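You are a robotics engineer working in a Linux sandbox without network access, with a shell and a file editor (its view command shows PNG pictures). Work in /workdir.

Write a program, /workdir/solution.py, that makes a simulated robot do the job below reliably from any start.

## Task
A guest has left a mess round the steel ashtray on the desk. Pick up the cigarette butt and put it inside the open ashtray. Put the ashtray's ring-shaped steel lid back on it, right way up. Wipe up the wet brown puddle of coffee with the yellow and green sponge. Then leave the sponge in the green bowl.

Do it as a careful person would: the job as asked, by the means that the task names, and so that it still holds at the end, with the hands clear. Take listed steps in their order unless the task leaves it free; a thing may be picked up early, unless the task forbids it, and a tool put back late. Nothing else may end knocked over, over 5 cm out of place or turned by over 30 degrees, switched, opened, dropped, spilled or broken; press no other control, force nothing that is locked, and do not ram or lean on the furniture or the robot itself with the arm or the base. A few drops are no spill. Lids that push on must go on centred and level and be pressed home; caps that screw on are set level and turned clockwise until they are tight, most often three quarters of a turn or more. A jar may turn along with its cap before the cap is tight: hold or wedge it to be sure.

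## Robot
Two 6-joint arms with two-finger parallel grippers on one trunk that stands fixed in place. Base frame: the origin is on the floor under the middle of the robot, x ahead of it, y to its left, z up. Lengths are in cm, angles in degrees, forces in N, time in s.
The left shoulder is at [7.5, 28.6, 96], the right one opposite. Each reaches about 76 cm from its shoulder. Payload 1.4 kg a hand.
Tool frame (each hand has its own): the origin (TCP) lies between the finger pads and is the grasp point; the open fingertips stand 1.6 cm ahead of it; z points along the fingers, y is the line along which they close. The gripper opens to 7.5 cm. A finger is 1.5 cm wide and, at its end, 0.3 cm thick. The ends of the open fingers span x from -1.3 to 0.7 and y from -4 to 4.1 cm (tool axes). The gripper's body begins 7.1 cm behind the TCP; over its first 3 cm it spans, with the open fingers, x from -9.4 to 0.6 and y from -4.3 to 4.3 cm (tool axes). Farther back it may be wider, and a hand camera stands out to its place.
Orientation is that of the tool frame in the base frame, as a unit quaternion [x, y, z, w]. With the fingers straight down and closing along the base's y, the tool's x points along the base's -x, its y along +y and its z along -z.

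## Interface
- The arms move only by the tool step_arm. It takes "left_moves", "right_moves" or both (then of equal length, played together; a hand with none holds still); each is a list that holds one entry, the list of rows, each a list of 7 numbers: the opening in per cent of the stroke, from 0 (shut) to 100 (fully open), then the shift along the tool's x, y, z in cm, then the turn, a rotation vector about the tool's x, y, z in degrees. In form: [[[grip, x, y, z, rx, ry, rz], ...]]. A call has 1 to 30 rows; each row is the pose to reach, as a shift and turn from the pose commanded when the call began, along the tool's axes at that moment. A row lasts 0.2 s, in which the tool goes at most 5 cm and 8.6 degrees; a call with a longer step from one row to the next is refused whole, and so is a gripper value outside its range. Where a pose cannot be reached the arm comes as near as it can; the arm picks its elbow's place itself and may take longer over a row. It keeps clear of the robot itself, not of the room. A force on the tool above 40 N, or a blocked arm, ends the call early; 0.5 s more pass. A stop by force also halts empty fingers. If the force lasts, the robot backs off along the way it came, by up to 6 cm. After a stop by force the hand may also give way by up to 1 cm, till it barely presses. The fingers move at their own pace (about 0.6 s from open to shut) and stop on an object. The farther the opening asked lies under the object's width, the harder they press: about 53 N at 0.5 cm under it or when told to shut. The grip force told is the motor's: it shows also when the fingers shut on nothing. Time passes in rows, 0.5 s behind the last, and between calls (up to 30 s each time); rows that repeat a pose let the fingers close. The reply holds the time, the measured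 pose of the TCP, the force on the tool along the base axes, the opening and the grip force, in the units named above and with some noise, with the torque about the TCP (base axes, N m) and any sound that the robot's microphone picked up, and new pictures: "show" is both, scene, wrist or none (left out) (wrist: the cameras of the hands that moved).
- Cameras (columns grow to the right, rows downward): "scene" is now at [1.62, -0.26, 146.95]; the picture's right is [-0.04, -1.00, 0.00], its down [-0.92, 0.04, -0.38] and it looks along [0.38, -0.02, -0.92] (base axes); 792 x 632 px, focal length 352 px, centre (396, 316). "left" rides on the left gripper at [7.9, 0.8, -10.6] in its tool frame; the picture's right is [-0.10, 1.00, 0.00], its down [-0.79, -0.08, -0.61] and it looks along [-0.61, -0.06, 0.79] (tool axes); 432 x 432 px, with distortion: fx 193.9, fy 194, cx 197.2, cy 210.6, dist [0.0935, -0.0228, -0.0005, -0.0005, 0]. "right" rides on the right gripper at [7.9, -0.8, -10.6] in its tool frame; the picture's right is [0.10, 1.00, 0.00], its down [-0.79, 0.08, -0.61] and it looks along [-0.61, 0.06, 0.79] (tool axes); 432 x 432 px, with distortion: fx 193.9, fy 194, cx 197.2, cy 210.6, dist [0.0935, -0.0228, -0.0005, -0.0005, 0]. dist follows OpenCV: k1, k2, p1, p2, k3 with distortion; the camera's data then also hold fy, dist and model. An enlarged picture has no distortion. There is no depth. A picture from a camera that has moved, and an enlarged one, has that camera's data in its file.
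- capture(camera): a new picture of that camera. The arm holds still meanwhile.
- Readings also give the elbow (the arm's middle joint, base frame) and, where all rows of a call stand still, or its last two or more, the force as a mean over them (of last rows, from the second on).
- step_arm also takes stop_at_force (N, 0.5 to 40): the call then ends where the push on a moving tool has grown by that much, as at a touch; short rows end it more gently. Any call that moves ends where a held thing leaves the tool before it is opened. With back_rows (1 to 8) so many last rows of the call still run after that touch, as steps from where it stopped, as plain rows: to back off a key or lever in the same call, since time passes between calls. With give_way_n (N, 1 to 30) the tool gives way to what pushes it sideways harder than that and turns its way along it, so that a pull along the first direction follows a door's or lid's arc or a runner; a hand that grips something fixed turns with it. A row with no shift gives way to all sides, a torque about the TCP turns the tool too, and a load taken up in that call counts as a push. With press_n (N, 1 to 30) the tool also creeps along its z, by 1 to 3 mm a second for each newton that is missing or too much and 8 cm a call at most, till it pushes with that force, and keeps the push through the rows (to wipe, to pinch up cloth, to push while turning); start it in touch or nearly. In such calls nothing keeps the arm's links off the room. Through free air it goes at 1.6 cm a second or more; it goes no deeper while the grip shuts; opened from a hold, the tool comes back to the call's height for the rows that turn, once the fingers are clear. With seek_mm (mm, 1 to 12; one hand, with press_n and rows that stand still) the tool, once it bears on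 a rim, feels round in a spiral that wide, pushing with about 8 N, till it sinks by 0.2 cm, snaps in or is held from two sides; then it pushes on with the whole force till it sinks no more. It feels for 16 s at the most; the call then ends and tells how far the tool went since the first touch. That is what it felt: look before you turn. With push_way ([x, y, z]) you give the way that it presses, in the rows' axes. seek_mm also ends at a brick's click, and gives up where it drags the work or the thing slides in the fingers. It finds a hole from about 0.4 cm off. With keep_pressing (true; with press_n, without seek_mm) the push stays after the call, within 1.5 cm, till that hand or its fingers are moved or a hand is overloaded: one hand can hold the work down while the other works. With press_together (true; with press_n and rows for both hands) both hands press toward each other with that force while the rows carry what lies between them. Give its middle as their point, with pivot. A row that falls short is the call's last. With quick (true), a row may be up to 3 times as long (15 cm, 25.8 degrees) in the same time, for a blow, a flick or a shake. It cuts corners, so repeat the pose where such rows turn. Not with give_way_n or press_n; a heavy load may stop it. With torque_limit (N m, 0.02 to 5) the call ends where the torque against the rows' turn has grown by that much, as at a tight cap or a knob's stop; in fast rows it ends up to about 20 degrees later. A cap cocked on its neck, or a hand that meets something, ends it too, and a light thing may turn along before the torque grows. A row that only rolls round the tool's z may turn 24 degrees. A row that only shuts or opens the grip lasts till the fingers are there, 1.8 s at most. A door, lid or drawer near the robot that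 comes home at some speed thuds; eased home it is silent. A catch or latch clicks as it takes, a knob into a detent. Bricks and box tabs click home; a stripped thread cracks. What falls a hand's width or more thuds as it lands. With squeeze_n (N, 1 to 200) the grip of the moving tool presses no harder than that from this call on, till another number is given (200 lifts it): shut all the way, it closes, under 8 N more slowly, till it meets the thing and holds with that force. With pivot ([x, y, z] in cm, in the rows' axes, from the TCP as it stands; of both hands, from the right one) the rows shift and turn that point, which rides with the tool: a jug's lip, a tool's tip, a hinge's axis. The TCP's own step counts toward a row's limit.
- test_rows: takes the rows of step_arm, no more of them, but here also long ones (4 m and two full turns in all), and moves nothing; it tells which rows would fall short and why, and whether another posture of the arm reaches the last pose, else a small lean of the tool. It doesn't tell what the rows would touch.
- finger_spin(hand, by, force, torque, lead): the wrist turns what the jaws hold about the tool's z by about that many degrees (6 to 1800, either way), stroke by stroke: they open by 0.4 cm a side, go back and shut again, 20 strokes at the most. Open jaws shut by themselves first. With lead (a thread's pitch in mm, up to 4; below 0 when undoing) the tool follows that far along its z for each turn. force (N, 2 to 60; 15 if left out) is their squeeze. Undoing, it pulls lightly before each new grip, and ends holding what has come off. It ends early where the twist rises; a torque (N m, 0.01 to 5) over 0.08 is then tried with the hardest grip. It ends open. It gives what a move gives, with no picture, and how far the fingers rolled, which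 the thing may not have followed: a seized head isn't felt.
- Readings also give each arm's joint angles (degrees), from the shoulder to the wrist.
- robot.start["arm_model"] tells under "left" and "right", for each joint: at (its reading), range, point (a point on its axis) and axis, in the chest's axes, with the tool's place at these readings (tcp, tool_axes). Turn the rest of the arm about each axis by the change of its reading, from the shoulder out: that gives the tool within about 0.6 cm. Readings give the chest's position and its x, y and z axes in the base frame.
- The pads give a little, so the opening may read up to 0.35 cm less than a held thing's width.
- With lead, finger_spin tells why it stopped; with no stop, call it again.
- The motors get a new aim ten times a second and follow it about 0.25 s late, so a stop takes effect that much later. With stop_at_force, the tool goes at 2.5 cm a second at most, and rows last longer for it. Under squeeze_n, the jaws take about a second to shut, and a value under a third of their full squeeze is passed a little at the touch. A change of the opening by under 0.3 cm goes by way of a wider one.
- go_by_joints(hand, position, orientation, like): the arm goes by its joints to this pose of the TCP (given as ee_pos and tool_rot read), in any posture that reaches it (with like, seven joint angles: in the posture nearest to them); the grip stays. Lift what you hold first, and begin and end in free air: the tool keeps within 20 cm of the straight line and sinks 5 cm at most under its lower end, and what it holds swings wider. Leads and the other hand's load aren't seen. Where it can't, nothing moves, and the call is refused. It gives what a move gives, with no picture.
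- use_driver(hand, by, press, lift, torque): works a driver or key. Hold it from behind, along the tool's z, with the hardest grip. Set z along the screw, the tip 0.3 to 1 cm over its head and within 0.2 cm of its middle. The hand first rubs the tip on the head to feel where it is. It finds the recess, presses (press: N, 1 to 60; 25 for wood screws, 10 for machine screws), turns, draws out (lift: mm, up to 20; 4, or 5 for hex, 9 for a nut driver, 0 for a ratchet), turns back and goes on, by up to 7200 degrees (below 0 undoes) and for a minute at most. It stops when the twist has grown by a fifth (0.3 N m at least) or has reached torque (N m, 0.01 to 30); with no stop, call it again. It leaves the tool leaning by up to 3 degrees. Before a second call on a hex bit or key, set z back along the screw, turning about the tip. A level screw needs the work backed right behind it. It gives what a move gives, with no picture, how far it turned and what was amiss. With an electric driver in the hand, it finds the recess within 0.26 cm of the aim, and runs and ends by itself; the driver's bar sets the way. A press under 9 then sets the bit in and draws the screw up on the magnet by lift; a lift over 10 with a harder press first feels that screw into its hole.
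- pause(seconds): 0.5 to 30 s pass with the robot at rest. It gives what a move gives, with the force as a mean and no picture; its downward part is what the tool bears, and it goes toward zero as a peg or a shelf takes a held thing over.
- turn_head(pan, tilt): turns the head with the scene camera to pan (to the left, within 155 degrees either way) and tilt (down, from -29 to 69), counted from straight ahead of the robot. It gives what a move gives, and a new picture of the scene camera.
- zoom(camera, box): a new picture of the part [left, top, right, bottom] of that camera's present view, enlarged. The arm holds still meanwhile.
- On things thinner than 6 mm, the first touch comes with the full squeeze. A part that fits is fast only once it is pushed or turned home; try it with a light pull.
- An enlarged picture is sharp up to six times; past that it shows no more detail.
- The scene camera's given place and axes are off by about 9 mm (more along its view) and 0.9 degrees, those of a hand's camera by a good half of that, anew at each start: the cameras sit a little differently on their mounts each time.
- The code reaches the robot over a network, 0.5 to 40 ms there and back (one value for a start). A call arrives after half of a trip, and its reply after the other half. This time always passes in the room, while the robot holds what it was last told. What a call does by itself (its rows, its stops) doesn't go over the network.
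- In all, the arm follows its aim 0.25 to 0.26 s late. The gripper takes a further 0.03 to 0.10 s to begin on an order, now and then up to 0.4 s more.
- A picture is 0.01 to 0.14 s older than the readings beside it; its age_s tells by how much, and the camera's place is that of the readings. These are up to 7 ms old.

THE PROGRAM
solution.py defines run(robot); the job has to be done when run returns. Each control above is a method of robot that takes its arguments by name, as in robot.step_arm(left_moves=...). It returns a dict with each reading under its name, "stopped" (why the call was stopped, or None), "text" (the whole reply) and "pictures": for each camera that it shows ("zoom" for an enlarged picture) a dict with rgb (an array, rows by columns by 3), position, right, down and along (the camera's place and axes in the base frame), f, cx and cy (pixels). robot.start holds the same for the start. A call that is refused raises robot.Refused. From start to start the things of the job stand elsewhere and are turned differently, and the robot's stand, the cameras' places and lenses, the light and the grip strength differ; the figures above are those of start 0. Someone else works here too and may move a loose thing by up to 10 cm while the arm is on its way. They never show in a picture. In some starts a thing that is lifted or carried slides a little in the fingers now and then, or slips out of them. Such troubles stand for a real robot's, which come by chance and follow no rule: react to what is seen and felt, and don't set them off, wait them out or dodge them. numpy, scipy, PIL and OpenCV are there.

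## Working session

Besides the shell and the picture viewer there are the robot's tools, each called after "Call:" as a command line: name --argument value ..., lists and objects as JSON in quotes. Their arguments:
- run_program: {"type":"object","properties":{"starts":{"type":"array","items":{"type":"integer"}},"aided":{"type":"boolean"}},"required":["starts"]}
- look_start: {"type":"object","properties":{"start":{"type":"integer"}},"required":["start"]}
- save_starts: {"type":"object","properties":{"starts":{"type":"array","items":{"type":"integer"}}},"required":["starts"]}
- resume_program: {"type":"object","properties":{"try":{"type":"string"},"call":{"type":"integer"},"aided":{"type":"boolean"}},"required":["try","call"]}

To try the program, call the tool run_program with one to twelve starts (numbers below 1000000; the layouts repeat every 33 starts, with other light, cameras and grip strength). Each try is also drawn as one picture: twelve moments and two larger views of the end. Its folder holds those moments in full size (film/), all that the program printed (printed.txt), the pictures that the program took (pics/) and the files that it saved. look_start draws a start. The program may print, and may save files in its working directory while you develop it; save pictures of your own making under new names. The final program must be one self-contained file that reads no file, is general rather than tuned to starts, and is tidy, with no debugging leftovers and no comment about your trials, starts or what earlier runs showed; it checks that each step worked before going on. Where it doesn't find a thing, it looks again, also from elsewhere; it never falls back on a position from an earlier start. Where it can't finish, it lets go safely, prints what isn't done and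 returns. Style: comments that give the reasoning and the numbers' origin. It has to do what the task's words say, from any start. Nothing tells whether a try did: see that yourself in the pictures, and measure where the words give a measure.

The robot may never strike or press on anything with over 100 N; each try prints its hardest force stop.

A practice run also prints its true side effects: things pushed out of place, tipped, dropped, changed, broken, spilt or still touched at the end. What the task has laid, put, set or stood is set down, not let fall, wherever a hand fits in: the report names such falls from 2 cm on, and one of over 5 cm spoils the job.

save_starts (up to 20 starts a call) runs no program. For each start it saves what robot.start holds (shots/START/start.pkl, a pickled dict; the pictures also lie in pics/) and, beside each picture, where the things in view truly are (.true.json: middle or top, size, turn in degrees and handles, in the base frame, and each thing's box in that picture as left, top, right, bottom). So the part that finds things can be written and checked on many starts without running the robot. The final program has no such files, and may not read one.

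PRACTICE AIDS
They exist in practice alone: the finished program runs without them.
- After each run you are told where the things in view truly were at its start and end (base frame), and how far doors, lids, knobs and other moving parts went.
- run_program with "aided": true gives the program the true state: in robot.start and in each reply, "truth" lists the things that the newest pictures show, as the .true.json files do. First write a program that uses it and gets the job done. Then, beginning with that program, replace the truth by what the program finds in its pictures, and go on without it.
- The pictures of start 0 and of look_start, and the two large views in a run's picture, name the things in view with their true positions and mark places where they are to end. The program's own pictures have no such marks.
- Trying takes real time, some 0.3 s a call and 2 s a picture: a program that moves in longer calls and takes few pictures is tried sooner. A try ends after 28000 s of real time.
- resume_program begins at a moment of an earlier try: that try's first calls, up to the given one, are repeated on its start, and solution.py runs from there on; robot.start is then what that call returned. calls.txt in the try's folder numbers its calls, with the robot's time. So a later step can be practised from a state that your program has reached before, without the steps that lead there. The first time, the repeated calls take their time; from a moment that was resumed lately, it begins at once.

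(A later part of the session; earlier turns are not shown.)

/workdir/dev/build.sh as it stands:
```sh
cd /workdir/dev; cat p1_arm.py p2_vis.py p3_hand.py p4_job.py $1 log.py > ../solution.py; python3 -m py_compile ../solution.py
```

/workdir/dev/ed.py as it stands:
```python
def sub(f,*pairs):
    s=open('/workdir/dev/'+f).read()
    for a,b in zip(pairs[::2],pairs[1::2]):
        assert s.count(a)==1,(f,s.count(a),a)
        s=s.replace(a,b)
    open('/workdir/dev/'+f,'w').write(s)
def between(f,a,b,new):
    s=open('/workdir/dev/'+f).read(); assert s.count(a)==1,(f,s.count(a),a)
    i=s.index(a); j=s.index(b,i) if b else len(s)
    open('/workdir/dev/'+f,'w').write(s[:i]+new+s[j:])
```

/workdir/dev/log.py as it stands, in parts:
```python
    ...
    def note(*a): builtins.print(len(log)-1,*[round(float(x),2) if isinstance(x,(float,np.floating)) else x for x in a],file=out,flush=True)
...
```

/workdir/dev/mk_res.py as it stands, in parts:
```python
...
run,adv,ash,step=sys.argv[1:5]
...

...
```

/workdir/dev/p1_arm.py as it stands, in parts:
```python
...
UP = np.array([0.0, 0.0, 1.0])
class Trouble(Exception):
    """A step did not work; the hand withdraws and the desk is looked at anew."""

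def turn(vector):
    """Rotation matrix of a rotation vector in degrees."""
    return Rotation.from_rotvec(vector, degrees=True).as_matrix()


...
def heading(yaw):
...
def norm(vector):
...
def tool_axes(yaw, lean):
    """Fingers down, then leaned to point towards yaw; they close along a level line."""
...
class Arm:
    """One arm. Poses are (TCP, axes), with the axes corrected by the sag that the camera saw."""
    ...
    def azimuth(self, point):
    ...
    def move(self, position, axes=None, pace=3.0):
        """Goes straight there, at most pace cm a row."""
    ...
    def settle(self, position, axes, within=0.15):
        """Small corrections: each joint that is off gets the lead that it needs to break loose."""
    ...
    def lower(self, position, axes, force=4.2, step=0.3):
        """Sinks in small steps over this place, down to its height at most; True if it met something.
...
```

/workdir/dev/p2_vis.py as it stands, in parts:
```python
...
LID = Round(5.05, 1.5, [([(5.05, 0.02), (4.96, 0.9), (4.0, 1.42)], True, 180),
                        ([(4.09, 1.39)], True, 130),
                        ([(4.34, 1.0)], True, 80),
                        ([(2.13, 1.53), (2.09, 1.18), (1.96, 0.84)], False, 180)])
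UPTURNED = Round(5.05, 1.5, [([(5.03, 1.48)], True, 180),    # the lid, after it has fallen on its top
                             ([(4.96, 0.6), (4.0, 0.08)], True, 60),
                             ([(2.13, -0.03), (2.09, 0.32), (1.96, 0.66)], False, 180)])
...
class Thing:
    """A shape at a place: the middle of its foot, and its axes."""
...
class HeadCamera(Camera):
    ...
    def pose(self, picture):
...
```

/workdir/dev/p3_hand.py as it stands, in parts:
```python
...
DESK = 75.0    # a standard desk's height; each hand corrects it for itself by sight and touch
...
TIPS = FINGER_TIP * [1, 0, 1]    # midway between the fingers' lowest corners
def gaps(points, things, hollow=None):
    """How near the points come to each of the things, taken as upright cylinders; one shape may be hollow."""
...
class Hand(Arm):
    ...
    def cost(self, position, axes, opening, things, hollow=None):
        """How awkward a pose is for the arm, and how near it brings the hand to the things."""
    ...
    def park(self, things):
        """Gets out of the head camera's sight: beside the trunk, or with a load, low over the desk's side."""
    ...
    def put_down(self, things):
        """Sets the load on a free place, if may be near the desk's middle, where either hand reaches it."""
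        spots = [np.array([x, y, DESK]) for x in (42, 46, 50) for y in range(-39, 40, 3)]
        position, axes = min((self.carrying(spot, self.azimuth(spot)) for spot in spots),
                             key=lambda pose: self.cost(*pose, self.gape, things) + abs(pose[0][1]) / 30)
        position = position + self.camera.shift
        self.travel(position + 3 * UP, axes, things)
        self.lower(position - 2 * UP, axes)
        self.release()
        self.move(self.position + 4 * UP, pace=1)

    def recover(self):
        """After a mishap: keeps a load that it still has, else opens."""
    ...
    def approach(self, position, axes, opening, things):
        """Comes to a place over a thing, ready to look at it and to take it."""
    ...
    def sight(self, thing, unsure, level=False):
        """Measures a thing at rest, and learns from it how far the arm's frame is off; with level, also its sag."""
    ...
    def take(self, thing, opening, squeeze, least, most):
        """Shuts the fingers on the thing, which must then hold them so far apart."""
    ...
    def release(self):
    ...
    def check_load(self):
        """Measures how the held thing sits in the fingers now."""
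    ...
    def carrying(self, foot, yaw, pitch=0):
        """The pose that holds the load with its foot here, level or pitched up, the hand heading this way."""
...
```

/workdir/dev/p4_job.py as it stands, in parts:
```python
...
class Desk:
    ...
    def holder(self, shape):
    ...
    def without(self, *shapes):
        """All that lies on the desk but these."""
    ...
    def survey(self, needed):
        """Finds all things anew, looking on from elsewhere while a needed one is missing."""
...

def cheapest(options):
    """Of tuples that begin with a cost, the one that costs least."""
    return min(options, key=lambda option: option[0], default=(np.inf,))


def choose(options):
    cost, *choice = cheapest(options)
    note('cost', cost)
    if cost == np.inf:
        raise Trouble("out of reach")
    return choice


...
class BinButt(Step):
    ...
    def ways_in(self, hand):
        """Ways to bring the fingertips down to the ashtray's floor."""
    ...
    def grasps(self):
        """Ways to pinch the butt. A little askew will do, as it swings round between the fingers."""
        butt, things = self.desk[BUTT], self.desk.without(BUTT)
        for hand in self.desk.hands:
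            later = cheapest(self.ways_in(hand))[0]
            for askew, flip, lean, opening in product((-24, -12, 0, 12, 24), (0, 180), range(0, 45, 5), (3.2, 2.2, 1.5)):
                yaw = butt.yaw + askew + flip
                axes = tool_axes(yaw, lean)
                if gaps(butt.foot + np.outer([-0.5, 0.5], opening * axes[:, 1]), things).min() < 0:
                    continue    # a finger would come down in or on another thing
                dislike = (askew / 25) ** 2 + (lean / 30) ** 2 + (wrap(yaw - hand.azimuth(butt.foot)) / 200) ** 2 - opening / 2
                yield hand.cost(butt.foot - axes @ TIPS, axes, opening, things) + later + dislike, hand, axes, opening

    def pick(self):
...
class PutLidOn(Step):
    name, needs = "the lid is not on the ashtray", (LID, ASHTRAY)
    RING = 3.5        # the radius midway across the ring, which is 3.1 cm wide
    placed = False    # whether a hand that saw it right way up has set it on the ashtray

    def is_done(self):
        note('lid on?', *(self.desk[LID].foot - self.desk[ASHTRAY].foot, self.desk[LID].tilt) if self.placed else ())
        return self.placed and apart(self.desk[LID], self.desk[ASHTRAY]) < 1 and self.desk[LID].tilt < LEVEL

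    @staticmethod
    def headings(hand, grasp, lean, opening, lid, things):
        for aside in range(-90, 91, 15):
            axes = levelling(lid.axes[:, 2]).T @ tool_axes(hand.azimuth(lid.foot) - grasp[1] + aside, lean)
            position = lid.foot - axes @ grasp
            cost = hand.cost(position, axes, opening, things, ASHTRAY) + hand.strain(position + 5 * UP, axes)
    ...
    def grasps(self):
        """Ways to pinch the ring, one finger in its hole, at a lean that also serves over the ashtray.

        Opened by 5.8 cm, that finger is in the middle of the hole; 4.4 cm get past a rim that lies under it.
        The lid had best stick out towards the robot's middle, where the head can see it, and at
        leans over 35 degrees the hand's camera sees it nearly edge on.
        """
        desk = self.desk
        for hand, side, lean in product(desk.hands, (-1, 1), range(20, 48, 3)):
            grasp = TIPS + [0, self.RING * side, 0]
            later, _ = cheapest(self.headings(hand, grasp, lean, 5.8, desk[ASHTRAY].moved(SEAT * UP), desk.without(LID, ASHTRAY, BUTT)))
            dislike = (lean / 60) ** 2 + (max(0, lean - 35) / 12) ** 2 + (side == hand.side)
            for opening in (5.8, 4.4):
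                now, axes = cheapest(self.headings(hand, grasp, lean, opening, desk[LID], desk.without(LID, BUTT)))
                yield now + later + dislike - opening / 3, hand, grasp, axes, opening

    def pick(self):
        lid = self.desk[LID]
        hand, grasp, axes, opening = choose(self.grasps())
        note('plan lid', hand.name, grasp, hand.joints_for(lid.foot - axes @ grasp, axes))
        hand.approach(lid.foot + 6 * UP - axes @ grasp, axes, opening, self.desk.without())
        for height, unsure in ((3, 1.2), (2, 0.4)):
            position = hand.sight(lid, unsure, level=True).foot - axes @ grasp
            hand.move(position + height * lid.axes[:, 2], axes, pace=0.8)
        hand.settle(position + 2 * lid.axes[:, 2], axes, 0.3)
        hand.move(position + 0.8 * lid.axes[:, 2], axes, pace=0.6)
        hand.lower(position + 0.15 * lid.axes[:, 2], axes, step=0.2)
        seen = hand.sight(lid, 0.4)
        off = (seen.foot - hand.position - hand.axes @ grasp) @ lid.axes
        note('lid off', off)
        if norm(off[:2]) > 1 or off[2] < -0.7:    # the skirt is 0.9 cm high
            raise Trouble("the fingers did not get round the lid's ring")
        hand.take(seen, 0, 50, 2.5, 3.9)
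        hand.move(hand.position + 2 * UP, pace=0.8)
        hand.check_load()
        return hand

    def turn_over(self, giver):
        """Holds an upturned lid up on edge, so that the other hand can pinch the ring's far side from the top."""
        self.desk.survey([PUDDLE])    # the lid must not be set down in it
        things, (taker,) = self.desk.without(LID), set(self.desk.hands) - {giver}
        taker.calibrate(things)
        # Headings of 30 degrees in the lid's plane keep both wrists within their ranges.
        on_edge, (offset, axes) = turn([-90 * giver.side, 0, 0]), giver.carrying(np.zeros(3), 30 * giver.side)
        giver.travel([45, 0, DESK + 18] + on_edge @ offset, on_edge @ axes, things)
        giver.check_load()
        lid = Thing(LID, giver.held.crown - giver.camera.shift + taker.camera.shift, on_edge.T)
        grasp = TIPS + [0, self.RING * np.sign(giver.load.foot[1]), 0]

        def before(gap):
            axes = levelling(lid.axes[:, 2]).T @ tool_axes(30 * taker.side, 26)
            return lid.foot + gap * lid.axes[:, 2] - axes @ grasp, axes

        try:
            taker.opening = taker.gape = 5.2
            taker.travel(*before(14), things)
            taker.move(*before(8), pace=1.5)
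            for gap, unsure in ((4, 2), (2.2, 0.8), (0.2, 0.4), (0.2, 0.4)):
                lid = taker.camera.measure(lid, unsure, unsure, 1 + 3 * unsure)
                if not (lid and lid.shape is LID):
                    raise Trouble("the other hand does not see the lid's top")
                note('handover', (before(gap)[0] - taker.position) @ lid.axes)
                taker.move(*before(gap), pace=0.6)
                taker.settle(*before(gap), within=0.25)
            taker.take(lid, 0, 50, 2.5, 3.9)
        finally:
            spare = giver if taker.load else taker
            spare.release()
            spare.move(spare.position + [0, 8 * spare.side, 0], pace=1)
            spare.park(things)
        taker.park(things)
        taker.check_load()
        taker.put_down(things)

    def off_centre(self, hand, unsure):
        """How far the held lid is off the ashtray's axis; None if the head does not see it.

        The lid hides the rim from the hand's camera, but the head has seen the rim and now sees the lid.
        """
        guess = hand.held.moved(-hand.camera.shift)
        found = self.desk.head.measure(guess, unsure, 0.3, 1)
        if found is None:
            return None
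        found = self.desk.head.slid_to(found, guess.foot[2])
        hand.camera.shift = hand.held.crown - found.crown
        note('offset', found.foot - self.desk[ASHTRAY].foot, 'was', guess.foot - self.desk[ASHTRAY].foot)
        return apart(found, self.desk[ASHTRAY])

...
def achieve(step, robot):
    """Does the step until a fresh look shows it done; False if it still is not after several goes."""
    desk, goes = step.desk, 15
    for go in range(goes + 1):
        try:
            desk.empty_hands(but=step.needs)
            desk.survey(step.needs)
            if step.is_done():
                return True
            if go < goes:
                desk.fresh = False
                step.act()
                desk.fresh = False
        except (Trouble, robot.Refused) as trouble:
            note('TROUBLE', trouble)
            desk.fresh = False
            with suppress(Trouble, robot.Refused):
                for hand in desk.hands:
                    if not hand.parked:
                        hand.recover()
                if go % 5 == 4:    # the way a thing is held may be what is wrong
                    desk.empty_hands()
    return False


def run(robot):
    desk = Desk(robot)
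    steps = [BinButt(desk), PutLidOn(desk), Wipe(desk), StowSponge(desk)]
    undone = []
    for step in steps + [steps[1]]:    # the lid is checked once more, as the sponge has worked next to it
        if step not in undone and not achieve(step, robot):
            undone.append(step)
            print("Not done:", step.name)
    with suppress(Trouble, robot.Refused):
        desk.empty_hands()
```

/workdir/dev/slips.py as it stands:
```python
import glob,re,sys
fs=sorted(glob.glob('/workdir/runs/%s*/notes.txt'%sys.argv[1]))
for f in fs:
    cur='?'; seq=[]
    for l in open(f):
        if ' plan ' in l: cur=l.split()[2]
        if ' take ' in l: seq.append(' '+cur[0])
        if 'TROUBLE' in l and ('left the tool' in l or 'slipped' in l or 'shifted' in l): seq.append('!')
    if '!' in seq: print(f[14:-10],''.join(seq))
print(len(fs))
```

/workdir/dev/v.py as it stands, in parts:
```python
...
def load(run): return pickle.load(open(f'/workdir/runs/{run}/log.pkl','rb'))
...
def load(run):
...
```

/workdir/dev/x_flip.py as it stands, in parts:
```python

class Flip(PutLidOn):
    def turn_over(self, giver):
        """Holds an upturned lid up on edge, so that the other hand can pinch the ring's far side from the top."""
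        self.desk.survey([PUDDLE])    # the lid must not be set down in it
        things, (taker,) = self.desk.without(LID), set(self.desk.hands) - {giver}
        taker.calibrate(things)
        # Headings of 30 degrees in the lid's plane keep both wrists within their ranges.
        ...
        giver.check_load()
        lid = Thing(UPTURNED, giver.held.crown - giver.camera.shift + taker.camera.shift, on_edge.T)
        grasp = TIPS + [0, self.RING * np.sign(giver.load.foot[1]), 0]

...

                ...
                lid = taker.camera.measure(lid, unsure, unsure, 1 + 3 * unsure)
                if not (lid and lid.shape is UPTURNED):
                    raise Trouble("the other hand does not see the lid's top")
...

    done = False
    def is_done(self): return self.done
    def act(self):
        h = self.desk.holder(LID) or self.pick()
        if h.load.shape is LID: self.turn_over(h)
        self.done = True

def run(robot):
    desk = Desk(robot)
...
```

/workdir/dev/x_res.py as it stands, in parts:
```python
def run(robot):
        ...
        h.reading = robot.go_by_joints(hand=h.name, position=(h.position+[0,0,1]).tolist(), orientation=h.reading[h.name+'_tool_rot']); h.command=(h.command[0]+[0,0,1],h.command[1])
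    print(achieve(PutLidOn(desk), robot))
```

```bash
cd /workdir/dev; grep 'advance\|^9[0-9] \|^10[0-9] \|^12[0-3] ' ../runs/024_start69/notes.txt | grep -v 'bowl\|sponge' | cut -c1-140 | head -30; sed -n 92,99p ../runs/024_start69/calls.txt; grep 'lid off' ../runs/024_start69/notes.txt | cut -d' ' -f4- | tr '\n' ' '
```

```text
8 advance -1.48
90    lower 79.17 [-0.06  0.15 79.14] [-0.54  0.48  2.23]
91    lower 78.87 [-0.14  0.21 78.79] [-0.36  0.14  1.61]
92 STOP stopped in row 3 (left hand): the held thing left the tool; the commanded pose is now the  0.01 7.1 [ 0.62 -0.98  1.4 ]
92 TROUBLE stopped in row 3 (left hand): the held thing left the tool; the commanded pose is now the measured one
100   fit 22 lid head [44.78  5.25 75.66] n [-8.44 -0.48] d [-0.07 -0.05  0.66] s 0.61 true [45.9, 4.6, 75.7] 180
101   fit 23 lid head [ 63.17 -19.46  77.32] n [-3.72  1.57] d [-1.98  0.79  2.32] s 0.36 true [45.9, 4.6, 75.7] 180
102   fit 24 lid head [44.72  5.27 75.75] n [-8.33 -1.16] d [-0.13 -0.03  0.75] s 0.62 true [45.9, 4.6, 75.7] 180
103   fit 25 ashtray head [ 65.5  -20.23  75.1 ] n [0.28 0.07] d [-0.35  0.02  0.1 ] s 0.78 true [66.5, -21.1, 76.7] 0
104 cost -1.55
104 plan lid right [0.45 3.5  1.6 ] [ 37.8   45.4  100.48  -6.75   1.72   0.21]
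106    side True 0.45 0.6
106   fit 27 lid hand [45.3   6.35 76.77] n [0.61 1.47] d [-0.11  0.68  0.21] s 0.6 true [45.9, 4.6, 75.7] 180
106 sight [45.38  6.54 76.85] shift [0.45 1.26 1.85] sag [-0.69  4.48  0.02]
108    side True 0.41 0.61
108   fit 28 lid hand [45.41  6.54 76.75] n [-0.76 -0.22] d [ 0.03 -0.   -0.1 ] s 0.61 true [45.9, 4.6, 75.7] 180
108 sight [45.34  6.52 76.77] shift [0.41 1.23 1.77] sag [-0.39  5.21  0.04]
120    lower 77.81 [ 0.16 -0.02 78.49] [-0.46 -0.11  5.07]
121    side True 0.32 0.63
121   fit 29 lid hand [45.39  6.46 76.77] n [-0.09 -1.68] d [ 0.05 -0.06  0.  ] s 0.63 true [45.9, 4.6, 75.7] 180
121 sight [45.39  6.46 76.77] shift [0.46 1.12 1.77] sag [-0.39  5.21  0.04]
121 lid off [-0.13 -0.07 -0.16]
122 take 3.14 [47.3   3.66 78.55] [-1.71 -1.14  4.12]
123 STOP stopped in row 6 (right hand): the held thing left the tool; the commanded pose is now the 0.0 20.6 [-2.14 -0.8  -3.55]
123 TROUBLE stopped in row 6 (right hand): the held thing left the tool; the commanded pose is now the measured one
92 133.5 s step_arm
93 135.0 s pause
94 137.1 s step_arm
95 139.9 s step_arm
96 144.0 s step_arm
97 145.0 s turn_head
98 145.0 s zoom
99 145.5 s zoom
[ 0.14 -0.14 -0.13] [-0.13 -0.07 -0.16] [-0.1   0.15 -0.17] [ 0.03 -0.09 -0.18] [-0.01 -0.07 -0.14] [ 0.06 -0.16 -0.15] [ 0.01  0.   -0.14] [-0.12  0.07 -0.12] [ 0.11 -0.06 -0.14] [ 0.08 -0.14 -0.14] [-0.02 -0.1  -0.14] [ 0.01 -0.02 -0.15] [-0.09 -0.07 -0.13] [ 0.01 -0.   -0.17] [ 0.08 -0.21 -0.17] 
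```

```bash
cd /workdir/dev; python3 mk_res.py 024_start69 -1.48 65.5,-20.2 PutLidOn; python3 - <<'EOF'
s=open('/workdir/dev/x_res.py').read()
s=s[:s.index('    print(achieve')]+'''    step = PutLidOn(desk); hand = desk.hands[1]
    Arm.has_hold = property(lambda s: s.width > 0.08 and s.reading[s.name + "_finger_force"] > 1.5)
    for kind, roll, lean, squeeze in [('ring',0,37,12),('ring',14,37,50),('ring',0,20,50),('wall',0,25,50),('ring',14,20,50),('wall',0,25,15),('ring',0,37,50)]*2:
        res = []
        try:
            desk.fresh = False; desk.survey(step.needs)
            lid = desk[LID]
            axes = tool_axes(hand.azimuth(lid.foot) - 3, lean)
            axes = turn(roll * heading(hand.azimuth(lid.foot) - 3) * -1) @ axes
            grasp, opening = (TIPS + [0, 3.5, 0], 4.6) if kind == 'ring' else (TIPS + [0, 4.9, 0], 2.0)
            up = (0.42 if roll else 0) + 0.6 * (kind == 'wall')
            hand.approach(lid.foot + 6 * UP - axes @ grasp, axes, opening, desk.without())
            for height, unsure in ((3, 1.2), (2, 0.4)):
                position = hand.sight(lid, unsure, level=True).foot - axes @ grasp + up * UP
                hand.move(position + height * UP, axes, pace=0.8)
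            hand.settle(position + 2 * UP, axes, 0.2)
            hand.move(position + 0.8 * UP, axes, pace=0.6)
            hand.lower(position + 0.15 * UP, axes, step=0.2)
            seen = hand.sight(lid, 0.4)
            res.append('%.2f' % (seen.foot - hand.position - hand.axes @ grasp)[2])
            hand.take(seen, 0, squeeze, 0.05, 3.9)
            home = hand.position
            res.append('%.2f/%.2f/%.2f' % (hand.load.foot[2], hand.load.axes[1,2], hand.width))
            for d in ([0,0,2],[-3,-5,2.5],[0,0,2.5],[-3,-5,2.5],[0,0,2]):
                hand.move(home + d, axes, pace=0.8 if len(res) < 3 else 2)
                hand.check_load()
                res.append('%.2f/%.2f/%.2f' % (hand.load.foot[2], hand.load.axes[1,2], hand.width))
            hand.move(home + [0,-1,0.2], axes, pace=0.5)
            hand.release()
            hand.move(hand.position + 4 * UP, axes, pace=1)
        except Trouble as t:
            res.append(str(t)[:60])
            hand.recover()
        note('RESULT', kind, roll, lean, squeeze, *res)
'''
open('/workdir/dev/x_up.py','w').write(s)
EOF
sh build.sh x_up.py
```

```text
(no output)
```

Call:
resume_program --try "024_start69" --call 96 --aided true

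```text
start 69: the program ran to its end; ended at 722 s after 423 calls; force stops 0; side effects: sponge was laid on the spill, not wiped over it; picture: runs/025_start69/film.png
truly, at the start (base frame, cm): cigarette butt middle [49.0, -21.8, 75.4], turned -25.0 degrees; corner ashtray middle [66.5, -21.1, 76.7], turned 169.0 degrees; corner ashtray lid middle [41.5, -13.0, 75.7], turned -178.0 degrees; sponge middle [39.2, 14.7, 76.6]; slop bowl middle [51.6, 14.2, 78.5], turned -90.0 degrees; middle desk drawer middle [53.0, -11.5, 63.8], slid to 0.0 (shut 0.0, open 29.0)
truly, at the end (base frame, cm): cigarette butt middle [49.0, -21.8, 75.4], turned -25.0 degrees; corner ashtray middle [66.5, -21.1, 76.7], turned 169.0 degrees; corner ashtray lid middle [44.4, 8.0, 75.7], turned 168.0 degrees; sponge middle [38.5, 16.3, 76.6]; slop bowl middle [52.7, 15.1, 78.5], turned -91.0 degrees; middle desk drawer middle [53.0, -11.5, 63.8], slid to 0.0 (shut 0.0, open 29.0); cleaning cloth middle [73.8, 20.2, 75.5], its own corners [[62.8, 29.6, 75.3], [63.8, 8.6, 75.7], [77.1, 17.9, 75.9], [83.3, 31.6, 75.5]], 88% lying open; left desk drawer middle [53.0, 41.3, 63.8], slid to 0.0 (shut 0.0, open 29.0); used napkin middle [82.7, -20.6, 77.0], its own corners [[75.5, -21.0, 78.7], [82.1, -14.3, 75.3], [90.0, -20.5, 75.1], [84.2, -23.9, 82.4]], 58% lying open
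truly, parts that move: middle desk drawer slides from 0 (shut) to 290 (open) mm: 0 at the start, 0 to 0 on the way, 0 at the end; right desk drawer slides from 0 (shut) to 290 (open) mm: 0 at the start, 0 to 0 on the way, 0 at the end; left desk drawer slides from 0 (shut) to 290 (open) mm: 0 at the start, 0 to 0 on the way, 0 at the end; kettle switch turns from 0 (shut) to 14 (open) degrees: 0 at the start, 0 to 0 on the way, 0 at the end
```

```bash
grep 'RESULT\|Error' /workdir/runs/025_start69/notes.txt | cut -c1-170
```

```text
34 RESULT ring 0 37 12 -0.14 1.63/-0.02/3.16 stopped in row 6 (right hand): the held thing left the tool;
72 RESULT ring 14 37 50 -0.47 1.86/-0.24/0.16 2.55/-0.03/0.11 2.57/-0.00/0.11 2.60/0.00/0.11 2.59/0.00/0.11 2.64/0.01/0.11
86 RESULT ring 0 20 50 a thing seems to have been moved
124 RESULT wall 0 25 50 -0.82 2.36/0.01/0.19 2.41/0.00/0.19 2.39/0.02/0.19 2.48/0.01/0.19 2.45/0.02/0.19 2.47/0.01/0.19
138 RESULT ring 14 20 50 a thing seems to have been moved
152 RESULT wall 0 25 15 a thing seems to have been moved
180 RESULT ring 0 37 50 -0.34 1.88/0.03/3.09 stopped in row 6 (right hand): the held thing left the tool;
207 RESULT ring 0 37 12 -0.23 1.77/-0.00/3.23 stopped in row 6 (right hand): the held thing left the tool;
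236 RESULT ring 14 37 50 -0.17 1.66/-0.25/3.08 stopped in row 5 (right hand): the held thing left the tool;
277 RESULT ring 0 20 50 -0.30 1.73/-0.02/3.16 1.87/-0.01/3.16 1.90/-0.00/3.16 1.90/-0.01/3.16 1.89/-0.02/3.16 1.87/-0.01/3.16
317 RESULT wall 0 25 50 -0.73 2.24/-0.01/0.98 2.84/0.10/0.90 2.93/0.11/0.90 2.95/0.11/0.89 3.05/0.13/0.89 3.13/0.14/0.89
357 RESULT ring 14 20 50 -0.44 1.99/-0.23/0.20 2.83/-0.01/0.13 2.69/0.01/0.14 2.68/0.02/0.14 2.77/0.00/0.14 2.84/0.01/0.14
384 RESULT wall 0 25 15 -0.80 2.30/0.00/0.93 stopped in row 5 (right hand): the held thing left the tool;
423 RESULT ring 0 37 50 -0.11 1.59/-0.01/3.08 1.86/0.03/3.04 2.24/0.03/3.03 2.06/0.03/3.03 2.17/0.07/2.96 1.94/0.07/2.96
```

```bash
cd /workdir/dev; cat > slips2.py <<'EOF'
import glob,re,sys,numpy as np,pickle
rows=[]
for f in sorted(glob.glob('/workdir/runs/0[12]*/notes.txt')):
    if f[14:17] in ('015','025'): continue
    cur='?'; tilt=0
    for l in open(f):
        if ' plan ' in l:
            cur=l.split()[2]
            if cur=='lid':
                j=[float(x) for x in l[l.rindex('[')+1:l.rindex(']')].split()]
                lean=np.degrees(np.arccos(np.cos(np.radians(180-sum(j[1:4])))*np.cos(np.radians(j[4]))))
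        if 'handover' in l: cur='h'
        if 'lid hand' in l and 'true' in l: tilt=int(l.split()[-1])
        if ' take ' in l and cur=='lid': rows.append([f[14:-10],lean,tilt,float(l.split()[2]),0])
        if cur=='lid' and 'TROUBLE' in l and ('left the tool' in l or 'slipped' in l or 'shifted' in l): rows[-1][-1]=1
for name,sel in (('upright',lambda r:r[2]<5),('upturned',lambda r:r[2]>170)):
    for a,b in ((0,22),(22,28),(28,34),(34,60)):
        S=[r for r in rows if sel(r) and a<=r[1]<b]
        print(name,a,b,len(S),'slips',sum(r[4] for r in S),[r[0] for r in S if r[4]])
EOF
python3 slips2.py
```

```text
upright 0 22 33 slips 4 ['011_start0', '014_start11', '021_start50', '023_start66']
upright 22 28 10 slips 0 []
upright 28 34 9 slips 0 []
upright 34 60 21 slips 4 ['011_start3', '023_start67', '024_start69', '024_start69']
upturned 0 22 9 slips 0 []
upturned 22 28 2 slips 0 []
upturned 28 34 11 slips 7 ['023_start71', '023_start71', '023_start71', '023_start71', '023_start71', '023_start71', '023_start71']
upturned 34 60 17 slips 12 ['023_start69', '023_start69', '023_start69', '024_start69', '024_start69', '024_start69', '024_start69', '024_start69', '024_start69', '024_start69', '024_start69', '024_start69']
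```

```bash
cd /workdir/dev; cat moves.py; python3 - <<'EOF'
import pickle,numpy as np
for r in ('024_start69','023_start69'):
  L=pickle.load(open('/workdir/runs/%s/log.pkl'%r,'rb')); last={}
  for i,(n,k,x) in enumerate(L):
    for t in x.get('truth') or []:
        if t['name'] in ('slop bowl','sponge'):
            if t['name'] in last and np.linalg.norm(np.subtract(t['centre'],last[t['name']][1]))>.25: print(r,t['name'],last[t['name']],i,t['centre'])
            last[t['name']]=(i,t['centre'])
L=pickle.load(open('/workdir/runs/024_start69/log.pkl','rb'))
for i in range(40,68):
    n,k,x=L[i]
    if n=='step_arm': print(i,list(k)[0][:5],x['left_ee_pos'],x['left_force'],x['left_joint angles'],x.get('sound'))
EOF
```

```text
import sys,pickle,numpy as np
np.set_printoptions(precision=1,suppress=True)
def moves(run,names=('corner ashtray','slop bowl'),least=.25,a=0,b=9999):
    L=pickle.load(open(f'/workdir/runs/{run}/log.pkl','rb')); T={}; ee=None
    for i,(n,k,r) in enumerate(L):
        if 'left_ee_pos' in r: ee=(np.array(r['left_ee_pos']),np.array(r['right_ee_pos']))
        for t in r.get('truth') or []:
            if t['name'] in names:
                o=T.get(t['name']); c=np.array(t['centre'])
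                if o and np.linalg.norm(c-o[1])>least and a<=i<=b: print(f'  {run} {o[0]}->{i}',t['name'].split()[-1],o[1],c,t.get('tilt'),*ee)
                T[t['name']]=(i,c)
if __name__=='__main__':
    if len(sys.argv)>2 and sys.argv[2].isdigit(): moves(sys.argv[1],('corner ashtray','slop bowl','sponge','corner ashtray lid','cigarette butt'),.25,int(sys.argv[2]),int(sys.argv[3]))
    else:
        for r in sys.argv[1:]: moves(r)
024_start69 slop bowl (177, [51.6, 14.2, 78.5]) 178 [51.8, 14.4, 78.5]
024_start69 sponge (178, [39.2, 14.7, 76.6]) 179 [38.9, 15.0, 76.6]
024_start69 sponge (208, [38.9, 15.0, 76.6]) 209 [38.2, 15.6, 76.6]
024_start69 slop bowl (236, [51.9, 14.6, 78.5]) 237 [52.2, 14.8, 78.5]
024_start69 sponge (237, [38.2, 15.6, 76.6]) 238 [37.7, 16.2, 76.6]
024_start69 sponge (266, [37.7, 16.2, 76.6]) 267 [37.1, 16.8, 76.6]
024_start69 sponge (297, [37.1, 16.8, 76.6]) 298 [36.7, 17.1, 76.6]
024_start69 sponge (327, [36.7, 17.1, 76.6]) 328 [36.0, 17.7, 76.6]
024_start69 sponge (356, [35.9, 17.9, 76.6]) 357 [35.3, 18.4, 76.6]
40 left_ [39.25, 36.18, 87.96] [-3.7, -1.3, 0.4] [-10.6, 18.4, 0.0, 105.4, 46.3, 89.8, 0.1] None
41 left_ [39.26, 36.18, 87.96] [-3.5, 0.6, 0.4] [-10.6, 18.4, 0.0, 105.4, 46.3, 89.8, 0.1] None
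43 left_ [39.4, 36.22, 87.95] [-0.8, 0.2, 0.1] [-10.6, 18.4, 0.0, 105.4, 45.9, 89.8, 0.0] None
45 right [39.4, 36.21, 87.95] [-0.6, -0.3, -0.3] [-10.6, 18.4, 0.0, 105.4, 45.9, 89.8, 0.0] None
46 right [39.41, 36.21, 87.95] [-1.0, -0.4, 0.9] [-10.6, 18.4, 0.0, 105.4, 45.9, 89.8, 0.0] None
48 left_ [46.61, 14.29, 94.49] [-2.9, 0.8, 1.1] [-1.8, 29.0, 0.0, 123.6, -30.7, 24.6, 87.9] None
49 left_ [46.5, 8.2, 94.55] [-2.2, 1.7, 1.8] [7.5, 30.3, 0.0, 124.6, -41.2, 32.7, 97.0] None
51 left_ [49.74, 4.1, 92.86] [-3.8, 1.1, 2.6] [11.5, 41.6, 0.0, 104.8, -23.9, 28.4, 96.2] None
53 left_ [49.73, 2.32, 93.3] [-2.8, 1.0, 0.0] [13.7, 41.6, 0.0, 104.1, -25.3, 30.6, 98.2] None
55 left_ [49.67, 0.41, 93.48] [-3.4, 2.2, 2.1] [16.1, 41.9, 0.0, 103.5, -27.1, 33.0, 100.1] None
57 left_ [49.52, 0.58, 93.23] [0.5, -0.1, 2.2] [16.0, 42.2, 0.0, 104.4, -29.1, 32.8, 100.8] None
58 left_ [49.29, 0.59, 93.24] [0.4, 0.1, 2.4] [15.9, 42.3, 0.0, 104.6, -29.0, 32.0, 101.9] None
59 right [49.33, 0.59, 93.2] [-0.3, -0.1, 2.0] [15.9, 42.3, 0.0, 104.6, -29.0, 32.2, 101.9] None
60 right [49.34, 0.6, 93.16] [-0.5, 0.4, 0.6] [15.9, 42.3, 0.0, 104.6, -29.0, 32.2, 101.9] None
61 right [49.33, 0.61, 93.12] [-0.5, 0.7, 1.9] [15.9, 42.4, 0.0, 104.6, -29.0, 32.2, 101.9] None
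62 left_ [49.32, 34.74, 92.27] [-4.7, -0.4, 0.0] [-6.2, 23.5, 0.0, 90.2, 41.3, 91.2, 4.1] None
63 left_ [49.35, 34.83, 79.7] [0.4, -0.3, 1.1] [-6.3, 34.0, 0.0, 104.9, 16.0, 91.3, 4.0] None
65 left_ [49.21, 34.78, 85.89] [-0.6, -0.8, 0.3] [-6.3, 27.7, 0.0, 98.9, 29.0, 91.2, 4.1] None
66 left_ [43.88, 0.75, 86.41] [-4.0, 4.4, 0.0] [40.2, 36.5, 0.0, 84.0, 34.9, 98.3, 3.3] None
67 left_ [43.98, 0.7, 86.07] [0.9, 0.6, 1.0] [40.2, 36.7, 0.0, 84.6, 33.7, 98.3, 3.3] None
```

```bash
cd /workdir/dev; sed -i 's/, 0, 50, 2.5, 3.9)/, 0, self.SQUEEZE, 2.5, 3.9)/' p4_job.py; python3 - <<'EOF'
from ed import *
sub('p4_job.py',
'''    RING = 3.5        # the radius midway across the ring, which is 3.1 cm wide
    placed = False    # whether a hand that saw it right way up has set it on the ashtray
''','''    RING = 3.5          # the radius midway across the ring, which is 3.1 cm wide
    SQUEEZE = 20        # ample for its weight; the ring tapers, so a harder grip flings it farther if it slips
    upturned = False    # whether a hand has just seen it lie on its top
    placed = False      # whether a hand that saw it right way up has set it on the ashtray
''',
'''        leans over 35 degrees the hand's camera sees it nearly edge on.
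        """
        desk = self.desk
        for hand, side, lean in product(desk.hands, (-1, 1), range(20, 48, 3)):
''','''        leans over 35 degrees the hand's camera sees it nearly edge on. Upturned, the edge of its hole
        is so low that only steep fingers get a hold of it.
        """
        desk = self.desk
        for hand, side, lean in product(desk.hands, (-1, 1), range(20, 48, 3)):
''',
'''            dislike = (lean / 60) ** 2 + (max(0, lean - 35) / 12) ** 2 + (side == hand.side)
''','''            later = lean if self.upturned else min(later, RELAY)
            dislike = (lean / 60) ** 2 + (max(0, lean - 35) / 12) ** 2 + (side == hand.side)
''',
'''            position = hand.sight(lid, unsure, level=True).foot - axes @ grasp
            hand.move(position + height * lid.axes[:, 2], axes, pace=0.8)
''','''            seen = hand.sight(lid, unsure, level=True)
            position = seen.foot - axes @ grasp
            hand.move(position + height * lid.axes[:, 2], axes, pace=0.8)
        known, self.upturned = self.upturned, seen.shape is UPTURNED
        if self.upturned and not known:
            raise Trouble("the lid is upside down")
''',
'''            spare.park(things)
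''','''            spare.park(things)
        self.upturned = False
''',
'''            later = cheapest(self.ways_in(hand))[0]
''','''            later = min(cheapest(self.ways_in(hand))[0], RELAY)
''',
'''def cheapest(options):''','''RELAY = 40    # the cost of a grasp after which the thing must be put down for the other hand


def cheapest(options):''',
'''        raise Trouble("out of reach")''','''        raise OutOfReach("no pose of the hand will do")''',
'''                if go % 5 == 4:    # the way''','''                if go % 5 == 4 or isinstance(trouble, OutOfReach):    # the way''')
sub('p1_arm.py','''def turn(vector):''','''class OutOfReach(Trouble):
    """The hand cannot get there, at least not with its present grasp."""


def turn(vector):''')
sub('p3_hand.py','''        spots = [np.array([x, y, DESK]) for x in (42, 46, 50) for y in range(-39, 40, 3)]
        position, axes = min((self.carrying(spot, self.azimuth(spot)) for spot in spots),
                             key=lambda pose: self.cost(*pose, self.gape, things) + abs(pose[0][1]) / 30)
        position = position + self.camera.shift
''','''        def cost(spot):
            room = min(10, gaps(spot[None] - UP, things).min())
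            return self.cost(*self.carrying(spot, self.azimuth(spot)), self.gape, things) + abs(spot[1]) / 30 - room / 8

        spot = min((np.array([x, y, DESK]) for x in (42, 46, 50) for y in range(-39, 40, 3)), key=cost)
        position, axes = self.carrying(spot + self.camera.shift, self.azimuth(spot))
''')
sub('p3_hand.py','spot[None] - UP','spot[None]')
EOF
cat > mk_flip.py <<'EOF'
s=open('p4_job.py').read()
i=s.index('    def turn_over'); j=s.index('    def off_centre')
b=s[i:j].replace('Thing(LID,','Thing(UPTURNED,').replace('lid.shape is LID','lid.shape is UPTURNED').replace('(0.2, 0.4)','(-0.5, 0.4)').replace(', 26)',', 20)')
open('x_flip.py','w').write('\n\nclass Flip(PutLidOn):\n'+b+'''    done = False
    def is_done(self): return self.done or self.upturned
    def act(self):
        h = self.desk.holder(LID) or self.pick()
        if h.load.shape is LID: self.turn_over(h)
        self.done = True

'''+s[s.index('def run(robot)'):].replace('BinButt(desk), ','BinButt(desk), Flip(desk), ').replace('steps[1]','steps[2]'))
EOF
python3 mk_flip.py; sh build.sh x_flip.py
cat > res.py <<'EOF'
import sys,glob,pickle,numpy as np,re
for d in sorted(glob.glob('/workdir/runs/%s_*'%sys.argv[1]),key=lambda d:int(d.split('start')[1])):
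    T=[re.sub(r'stopped in row \d+ \(\w+ hand\): |; the commanded.*','',l.strip().replace('TROUBLE ',''))[:50] for l in open(d+'/notes.txt') if 'TROUBLE' in l or 'PRINT' in l or 'Error' in l]
    print(d[14:],'; '.join(T[:14]))
EOF
```

```text
(no output)
```

Call:
run_program --starts '[67,69,70,71,72,75]' --aided true

```text
start 67: the program ran to its end; ended at 578 s after 384 calls; force stops 0; side effects: none; picture: runs/026_start67/film.png
truly, at the start (base frame, cm): cigarette butt middle [35.5, -19.9, 75.4], turned -174.0 degrees; corner ashtray middle [48.1, -20.4, 76.7], turned 90.0 degrees; corner ashtray lid middle [35.0, -6.3, 75.7], turned -25.0 degrees; sponge middle [33.8, 12.6, 76.6]; slop bowl middle [60.9, 18.7, 78.7], turned -25.0 degrees; middle desk drawer middle [48.0, -1.5, 63.8], slid to 0.0 (shut 0.0, open 29.0)
truly, at the end (base frame, cm): cigarette butt middle [48.0, -21.5, 75.8], turned -173.0 degrees; corner ashtray middle [48.2, -21.2, 76.7], turned 91.0 degrees; corner ashtray lid middle [48.3, -21.2, 78.3], turned -60.0 degrees; sponge middle [60.8, 18.4, 80.7]; slop bowl middle [60.9, 18.6, 78.7], turned -26.0 degrees; yellow flask middle [3.7, -60.7, 82.8], turned 180.0 degrees; right desk drawer middle [48.4, -41.2, 64.1], slid to 0.0 (shut 0.0, open 29.0)
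truly, parts that move: middle desk drawer slides from 0 (shut) to 290 (open) mm: 0 at the start, 0 to 0 on the way, 0 at the end; right desk drawer slides from 0 (shut) to 290 (open) mm: 0 at the start, 0 to 0 on the way, 0 at the end; socket switch turns from -7 (shut) to 7 (open) degrees: -7 at the start, -7 to -7 on the way, -7 at the end; left desk drawer slides from 0 (shut) to 290 (open) mm: 0 at the start, 0 to 0 on the way, 0 at the end; kettle switch turns from 0 (shut) to 14 (open) degrees: 0 at the start, 0 to 0 on the way, 0 at the end; surface cleaner bottle trigger turns from 0 (shut) to 20 (open) degrees: -0 at the start, -0 to -0 on the way, -0 at the end

start 69: the program ran to its end; ended at 649 s after 409 calls; force stops 0; side effects: none; picture: runs/026_start69/film.png
truly, at the start (base frame, cm): cigarette butt middle [49.0, -21.8, 75.4], turned -25.0 degrees; corner ashtray middle [66.5, -21.1, 76.7], turned 169.0 degrees; corner ashtray lid middle [41.5, -13.0, 75.7], turned -178.0 degrees; sponge middle [39.2, 14.7, 76.6]; slop bowl middle [51.6, 14.2, 78.5], turned -90.0 degrees; middle desk drawer middle [53.0, -11.5, 63.8], slid to 0.0 (shut 0.0, open 29.0)
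truly, at the end (base frame, cm): cigarette butt middle [67.4, -20.6, 75.8], turned 5.0 degrees; corner ashtray middle [66.4, -21.1, 76.7], turned 169.0 degrees; corner ashtray lid middle [66.6, -21.0, 78.3], turned -168.0 degrees; sponge middle [51.6, 14.2, 81.3]; slop bowl middle [51.6, 14.2, 78.5], turned -91.0 degrees
truly, parts that move: middle desk drawer slides from 0 (shut) to 290 (open) mm: 0 at the start, 0 to 0 on the way, 0 at the end; right desk drawer slides from 0 (shut) to 290 (open) mm: 0 at the start, 0 to 0 on the way, 0 at the end; left desk drawer slides from 0 (shut) to 290 (open) mm: 0 at the start, 0 to 0 on the way, 0 at the end; kettle switch turns from 0 (shut) to 14 (open) degrees: 0 at the start, 0 to 0 on the way, 0 at the end

start 70: the program ran to its end; ended at 2616 s after 1757 calls; force stops 1, the hardest at 40 N; side effects: none; picture: runs/026_start70/film.png
truly, at the start (base frame, cm): cigarette butt middle [50.3, -5.5, 75.4], turned 47.0 degrees; corner ashtray middle [59.8, -0.3, 76.7], turned -29.0 degrees; corner ashtray lid middle [37.2, 8.3, 75.7], turned 172.0 degrees; sponge middle [40.2, 34.1, 76.6]; slop bowl middle [58.2, 24.5, 78.5], turned -27.0 degrees; right desk drawer middle [48.4, -31.2, 64.1], slid to 0.0 (shut 0.0, open 29.0); middle desk drawer middle [48.0, 8.5, 63.8], slid to 0.0 (shut 0.0, open 29.0)
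truly, at the end (base frame, cm): cigarette butt middle [56.5, 7.7, 75.8], turned 33.0 degrees; corner ashtray middle [56.3, 7.3, 76.7], turned -35.0 degrees; corner ashtray lid middle [56.4, 7.3, 78.3], turned 176.0 degrees; sponge middle [58.3, 24.5, 80.5]; slop bowl middle [58.3, 24.5, 78.5], turned -27.0 degrees; yellow flask middle [3.7, -50.7, 82.8], turned 180.0 degrees; lid middle [-2.4, -60.9, 84.0], turned -130.0 degrees; crumpled tissue middle [1.4, -58.4, 73.9], its own corners [[-0.3, -54.6, 76.3], [3.9, -54.4, 73.8], [4.9, -60.7, 75.7], [1.1, -61.8, 77.2]], 55% lying open; talc bottle middle [-2.4, -60.9, 78.3], turned -130.0 degrees; right desk drawer middle [48.4, -31.2, 64.1], slid to 0.0 (shut 0.0, open 29.0); black case lid middle [-3.8, -65.9, 80.8], turned to -0.0 degrees (shut 0.0, open 120.0)
truly, parts that move: right desk drawer slides from 0 (shut) to 290 (open) mm: 0 at the start, 0 to 0 on the way, 0 at the end; middle desk drawer slides from 0 (shut) to 290 (open) mm: 0 at the start, 0 to 0 on the way, 0 at the end; black case lid turns from 0 (shut) to 120 (open) degrees: -0 at the start, -0 to -0 on the way, -0 at the end; socket switch turns from -7 (shut) to 7 (open) degrees: -7 at the start, -7 to -7 on the way, -7 at the end; left desk drawer slides from 0 (shut) to 290 (open) mm: 0 at the start, 0 to 0 on the way, 0 at the end; surface cleaner bottle trigger turns from 0 (shut) to 20 (open) degrees: -0 at the start, -0 to -0 on the way, -0 at the end
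Not done: the coffee is not wiped up

start 71: the program ran to its end; ended at 559 s after 358 calls; force stops 0; side effects: none; picture: runs/026_start71/film.png
truly, at the start (base frame, cm): cigarette butt middle [49.9, -18.5, 75.4], turned 62.0 degrees; corner ashtray middle [59.8, -12.3, 76.7], turned -96.0 degrees; corner ashtray lid middle [41.3, -4.0, 75.7], turned -169.0 degrees; sponge middle [40.2, 24.0, 76.6]; slop bowl middle [69.8, 13.4, 78.5], turned 156.0 degrees; flask cap middle [8.7, -60.7, 92.6], turned 180.0 degrees; yellow flask middle [8.7, -60.7, 82.8], turned 180.0 degrees; lid middle [2.6, -70.9, 84.0], turned -130.0 degrees; crumpled tissue middle [6.4, -68.4, 73.9], its own corners [[4.7, -64.6, 76.3], [8.9, -64.4, 73.8], [9.9, -70.7, 75.7], [6.1, -71.8, 77.2]], 55% lying open; talc bottle middle [2.6, -70.9, 78.3], turned -130.0 degrees; black case lid middle [1.2, -75.9, 80.8], turned to -0.0 degrees (shut 0.0, open 120.0)
truly, at the end (base frame, cm): cigarette butt middle [60.3, -11.5, 75.8], turned 17.0 degrees; corner ashtray middle [59.8, -12.3, 76.7], turned -96.0 degrees; corner ashtray lid middle [59.9, -12.2, 78.3], turned 48.0 degrees; sponge middle [70.5, 12.2, 80.3]; slop bowl middle [69.6, 13.3, 78.5], turned 159.0 degrees; yellow flask middle [8.7, -60.7, 82.8], turned 180.0 degrees
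truly, parts that move: black case lid turns from 0 (shut) to 120 (open) degrees: -0 at the start, -0 to -0 on the way, -0 at the end; right desk drawer slides from 0 (shut) to 290 (open) mm: 0 at the start, 0 to 0 on the way, 0 at the end; middle desk drawer slides from 0 (shut) to 290 (open) mm: 0 at the start, 0 to 0 on the way, 0 at the end; socket switch turns from -7 (shut) to 7 (open) degrees: -7 at the start, -7 to -7 on the way, -7 at the end; left desk drawer slides from 0 (shut) to 290 (open) mm: 0 at the start, 0 to 0 on the way, 0 at the end; kettle switch turns from 0 (shut) to 14 (open) degrees: 0 at the start, 0 to 0 on the way, 0 at the end; surface cleaner bottle trigger turns from 0 (shut) to 20 (open) degrees: -0 at the start, -0 to -0 on the way, -0 at the end

start 72: the program ran to its end; ended at 547 s after 360 calls; force stops 0; side effects: none; picture: runs/026_start72/film.png
truly, at the start (base frame, cm): cigarette butt middle [42.1, -31.1, 75.4], turned -57.0 degrees; corner ashtray middle [52.1, -19.7, 76.7], turned -25.0 degrees; corner ashtray lid middle [35.2, -5.5, 75.7], turned -54.0 degrees; sponge middle [35.9, 8.7, 76.6]; slop bowl middle [43.2, 30.9, 78.5], turned 161.0 degrees; middle desk drawer middle [48.0, 3.5, 63.8], slid to 0.0 (shut 0.0, open 29.0)
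truly, at the end (base frame, cm): cigarette butt middle [53.2, -20.2, 75.8], turned 11.0 degrees; corner ashtray middle [52.1, -19.7, 76.7], turned -25.0 degrees; corner ashtray lid middle [52.2, -19.7, 78.3], turned -83.0 degrees; sponge middle [43.2, 30.9, 80.4]; slop bowl middle [43.2, 30.9, 78.5], turned 161.0 degrees; yellow flask middle [3.7, -55.7, 82.8], turned 180.0 degrees; crumpled tissue middle [1.4, -63.4, 73.9], its own corners [[-0.3, -59.6, 76.3], [3.9, -59.4, 73.8], [4.9, -65.7, 75.7], [1.1, -66.8, 77.2]], 55% lying open; right desk drawer middle [48.4, -36.2, 64.1], slid to 0.0 (shut 0.0, open 29.0); talc bottle middle [-2.4, -65.9, 78.3], turned -130.0 degrees
truly, parts that move: middle desk drawer slides from 0 (shut) to 290 (open) mm: 0 at the start, 0 to 0 on the way, 0 at the end; right desk drawer slides from 0 (shut) to 290 (open) mm: 0 at the start, 0 to 0 on the way, 0 at the end; socket switch turns from -7 (shut) to 7 (open) degrees: -7 at the start, -7 to -7 on the way, -7 at the end; left desk drawer slides from 0 (shut) to 290 (open) mm: 0 at the start, 0 to 0 on the way, 0 at the end; kettle switch turns from 0 (shut) to 14 (open) degrees: 0 at the start, 0 to 0 on the way, 0 at the end

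start 75: the program ran to its end; ended at 552 s after 351 calls; force stops 0; side effects: none; picture: runs/026_start75/film.png
truly, at the start (base frame, cm): cigarette butt middle [40.6, -28.0, 75.4], turned -125.0 degrees; corner ashtray middle [62.8, -12.3, 76.7], turned 91.0 degrees; corner ashtray lid middle [44.2, 4.9, 75.7], turned -32.0 degrees; sponge middle [41.8, 26.8, 76.6]; slop bowl middle [67.7, 28.3, 78.7], turned 100.0 degrees; yellow flask middle [13.7, -55.7, 82.8], turned 180.0 degrees; crumpled tissue middle [11.4, -63.4, 73.9], its own corners [[9.7, -59.6, 76.3], [13.9, -59.4, 73.8], [14.9, -65.7, 75.7], [11.1, -66.8, 77.2]], 55% lying open; talc bottle middle [7.6, -65.9, 78.3], turned -130.0 degrees
truly, at the end (base frame, cm): cigarette butt middle [63.1, -12.7, 75.8], turned -162.0 degrees; corner ashtray middle [63.1, -12.2, 76.7], turned 91.0 degrees; corner ashtray lid middle [63.1, -12.1, 78.3], turned -51.0 degrees; sponge middle [67.6, 28.5, 81.2]; slop bowl middle [67.8, 28.4, 78.7], turned 100.0 degrees; flask cap middle [13.7, -55.7, 92.6], turned 180.0 degrees; yellow flask middle [13.7, -55.7, 82.8], turned 180.0 degrees
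truly, parts that move: right desk drawer slides from 0 (shut) to 290 (open) mm: 0 at the start, 0 to 0 on the way, 0 at the end; middle desk drawer slides from 0 (shut) to 290 (open) mm: 0 at the start, 0 to 0 on the way, 0 at the end; socket switch turns from -7 (shut) to 7 (open) degrees: -7 at the start, -7 to -7 on the way, -7 at the end; left desk drawer slides from 0 (shut) to 290 (open) mm: 0 at the start, 0 to 0 on the way, 0 at the end; kettle switch turns from 0 (shut) to 14 (open) degrees: 0 at the start, 0 to 0 on the way, 0 at the end; surface cleaner bottle trigger turns from 0 (shut) to 20 (open) degrees: -0 at the start, -0 to -0 on the way, -0 at the end
```

```bash
cd /workdir/dev; python3 slips.py 026; python3 res.py 026
```

```text
026_start67  b l l l! l l! l s
026_start69  b l l l l l! l s
026_start71  b l l l! l l! l s
6
026_start67 22 a thing seems to have been moved; 143 the lid is upside down; 173 the held thing left the tool; 250 the held thing left the tool
026_start69 60 a thing seems to have been moved; 149 the lid is upside down; 245 the held thing left the tool; 297 a thing seems to have been moved
026_start70 60 a thing seems to have been moved; 139 the other hand does not see the lid's top; 173 the other hand does not see the lid's top; 246 the lid is upside down; 542 no pose of the hand will do; 628 no pose of the hand will do; 717 no pose of the hand will do; 809 no pose of the hand will do; 897 no pose of the hand will do; 989 no pose of the hand will do; 1077 no pose of the hand will do; 1168 no pose of the hand will do; 1255 no pose of the hand will do; 1342 no pose of the hand will do
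026_start71 131 the lid is upside down; 159 the held thing left the tool; 216 the held thing left the tool
026_start72 23 a thing seems to have been moved; 152 the lid is upside down
026_start75 134 the lid is upside down; 151 a thing seems to have been moved
```

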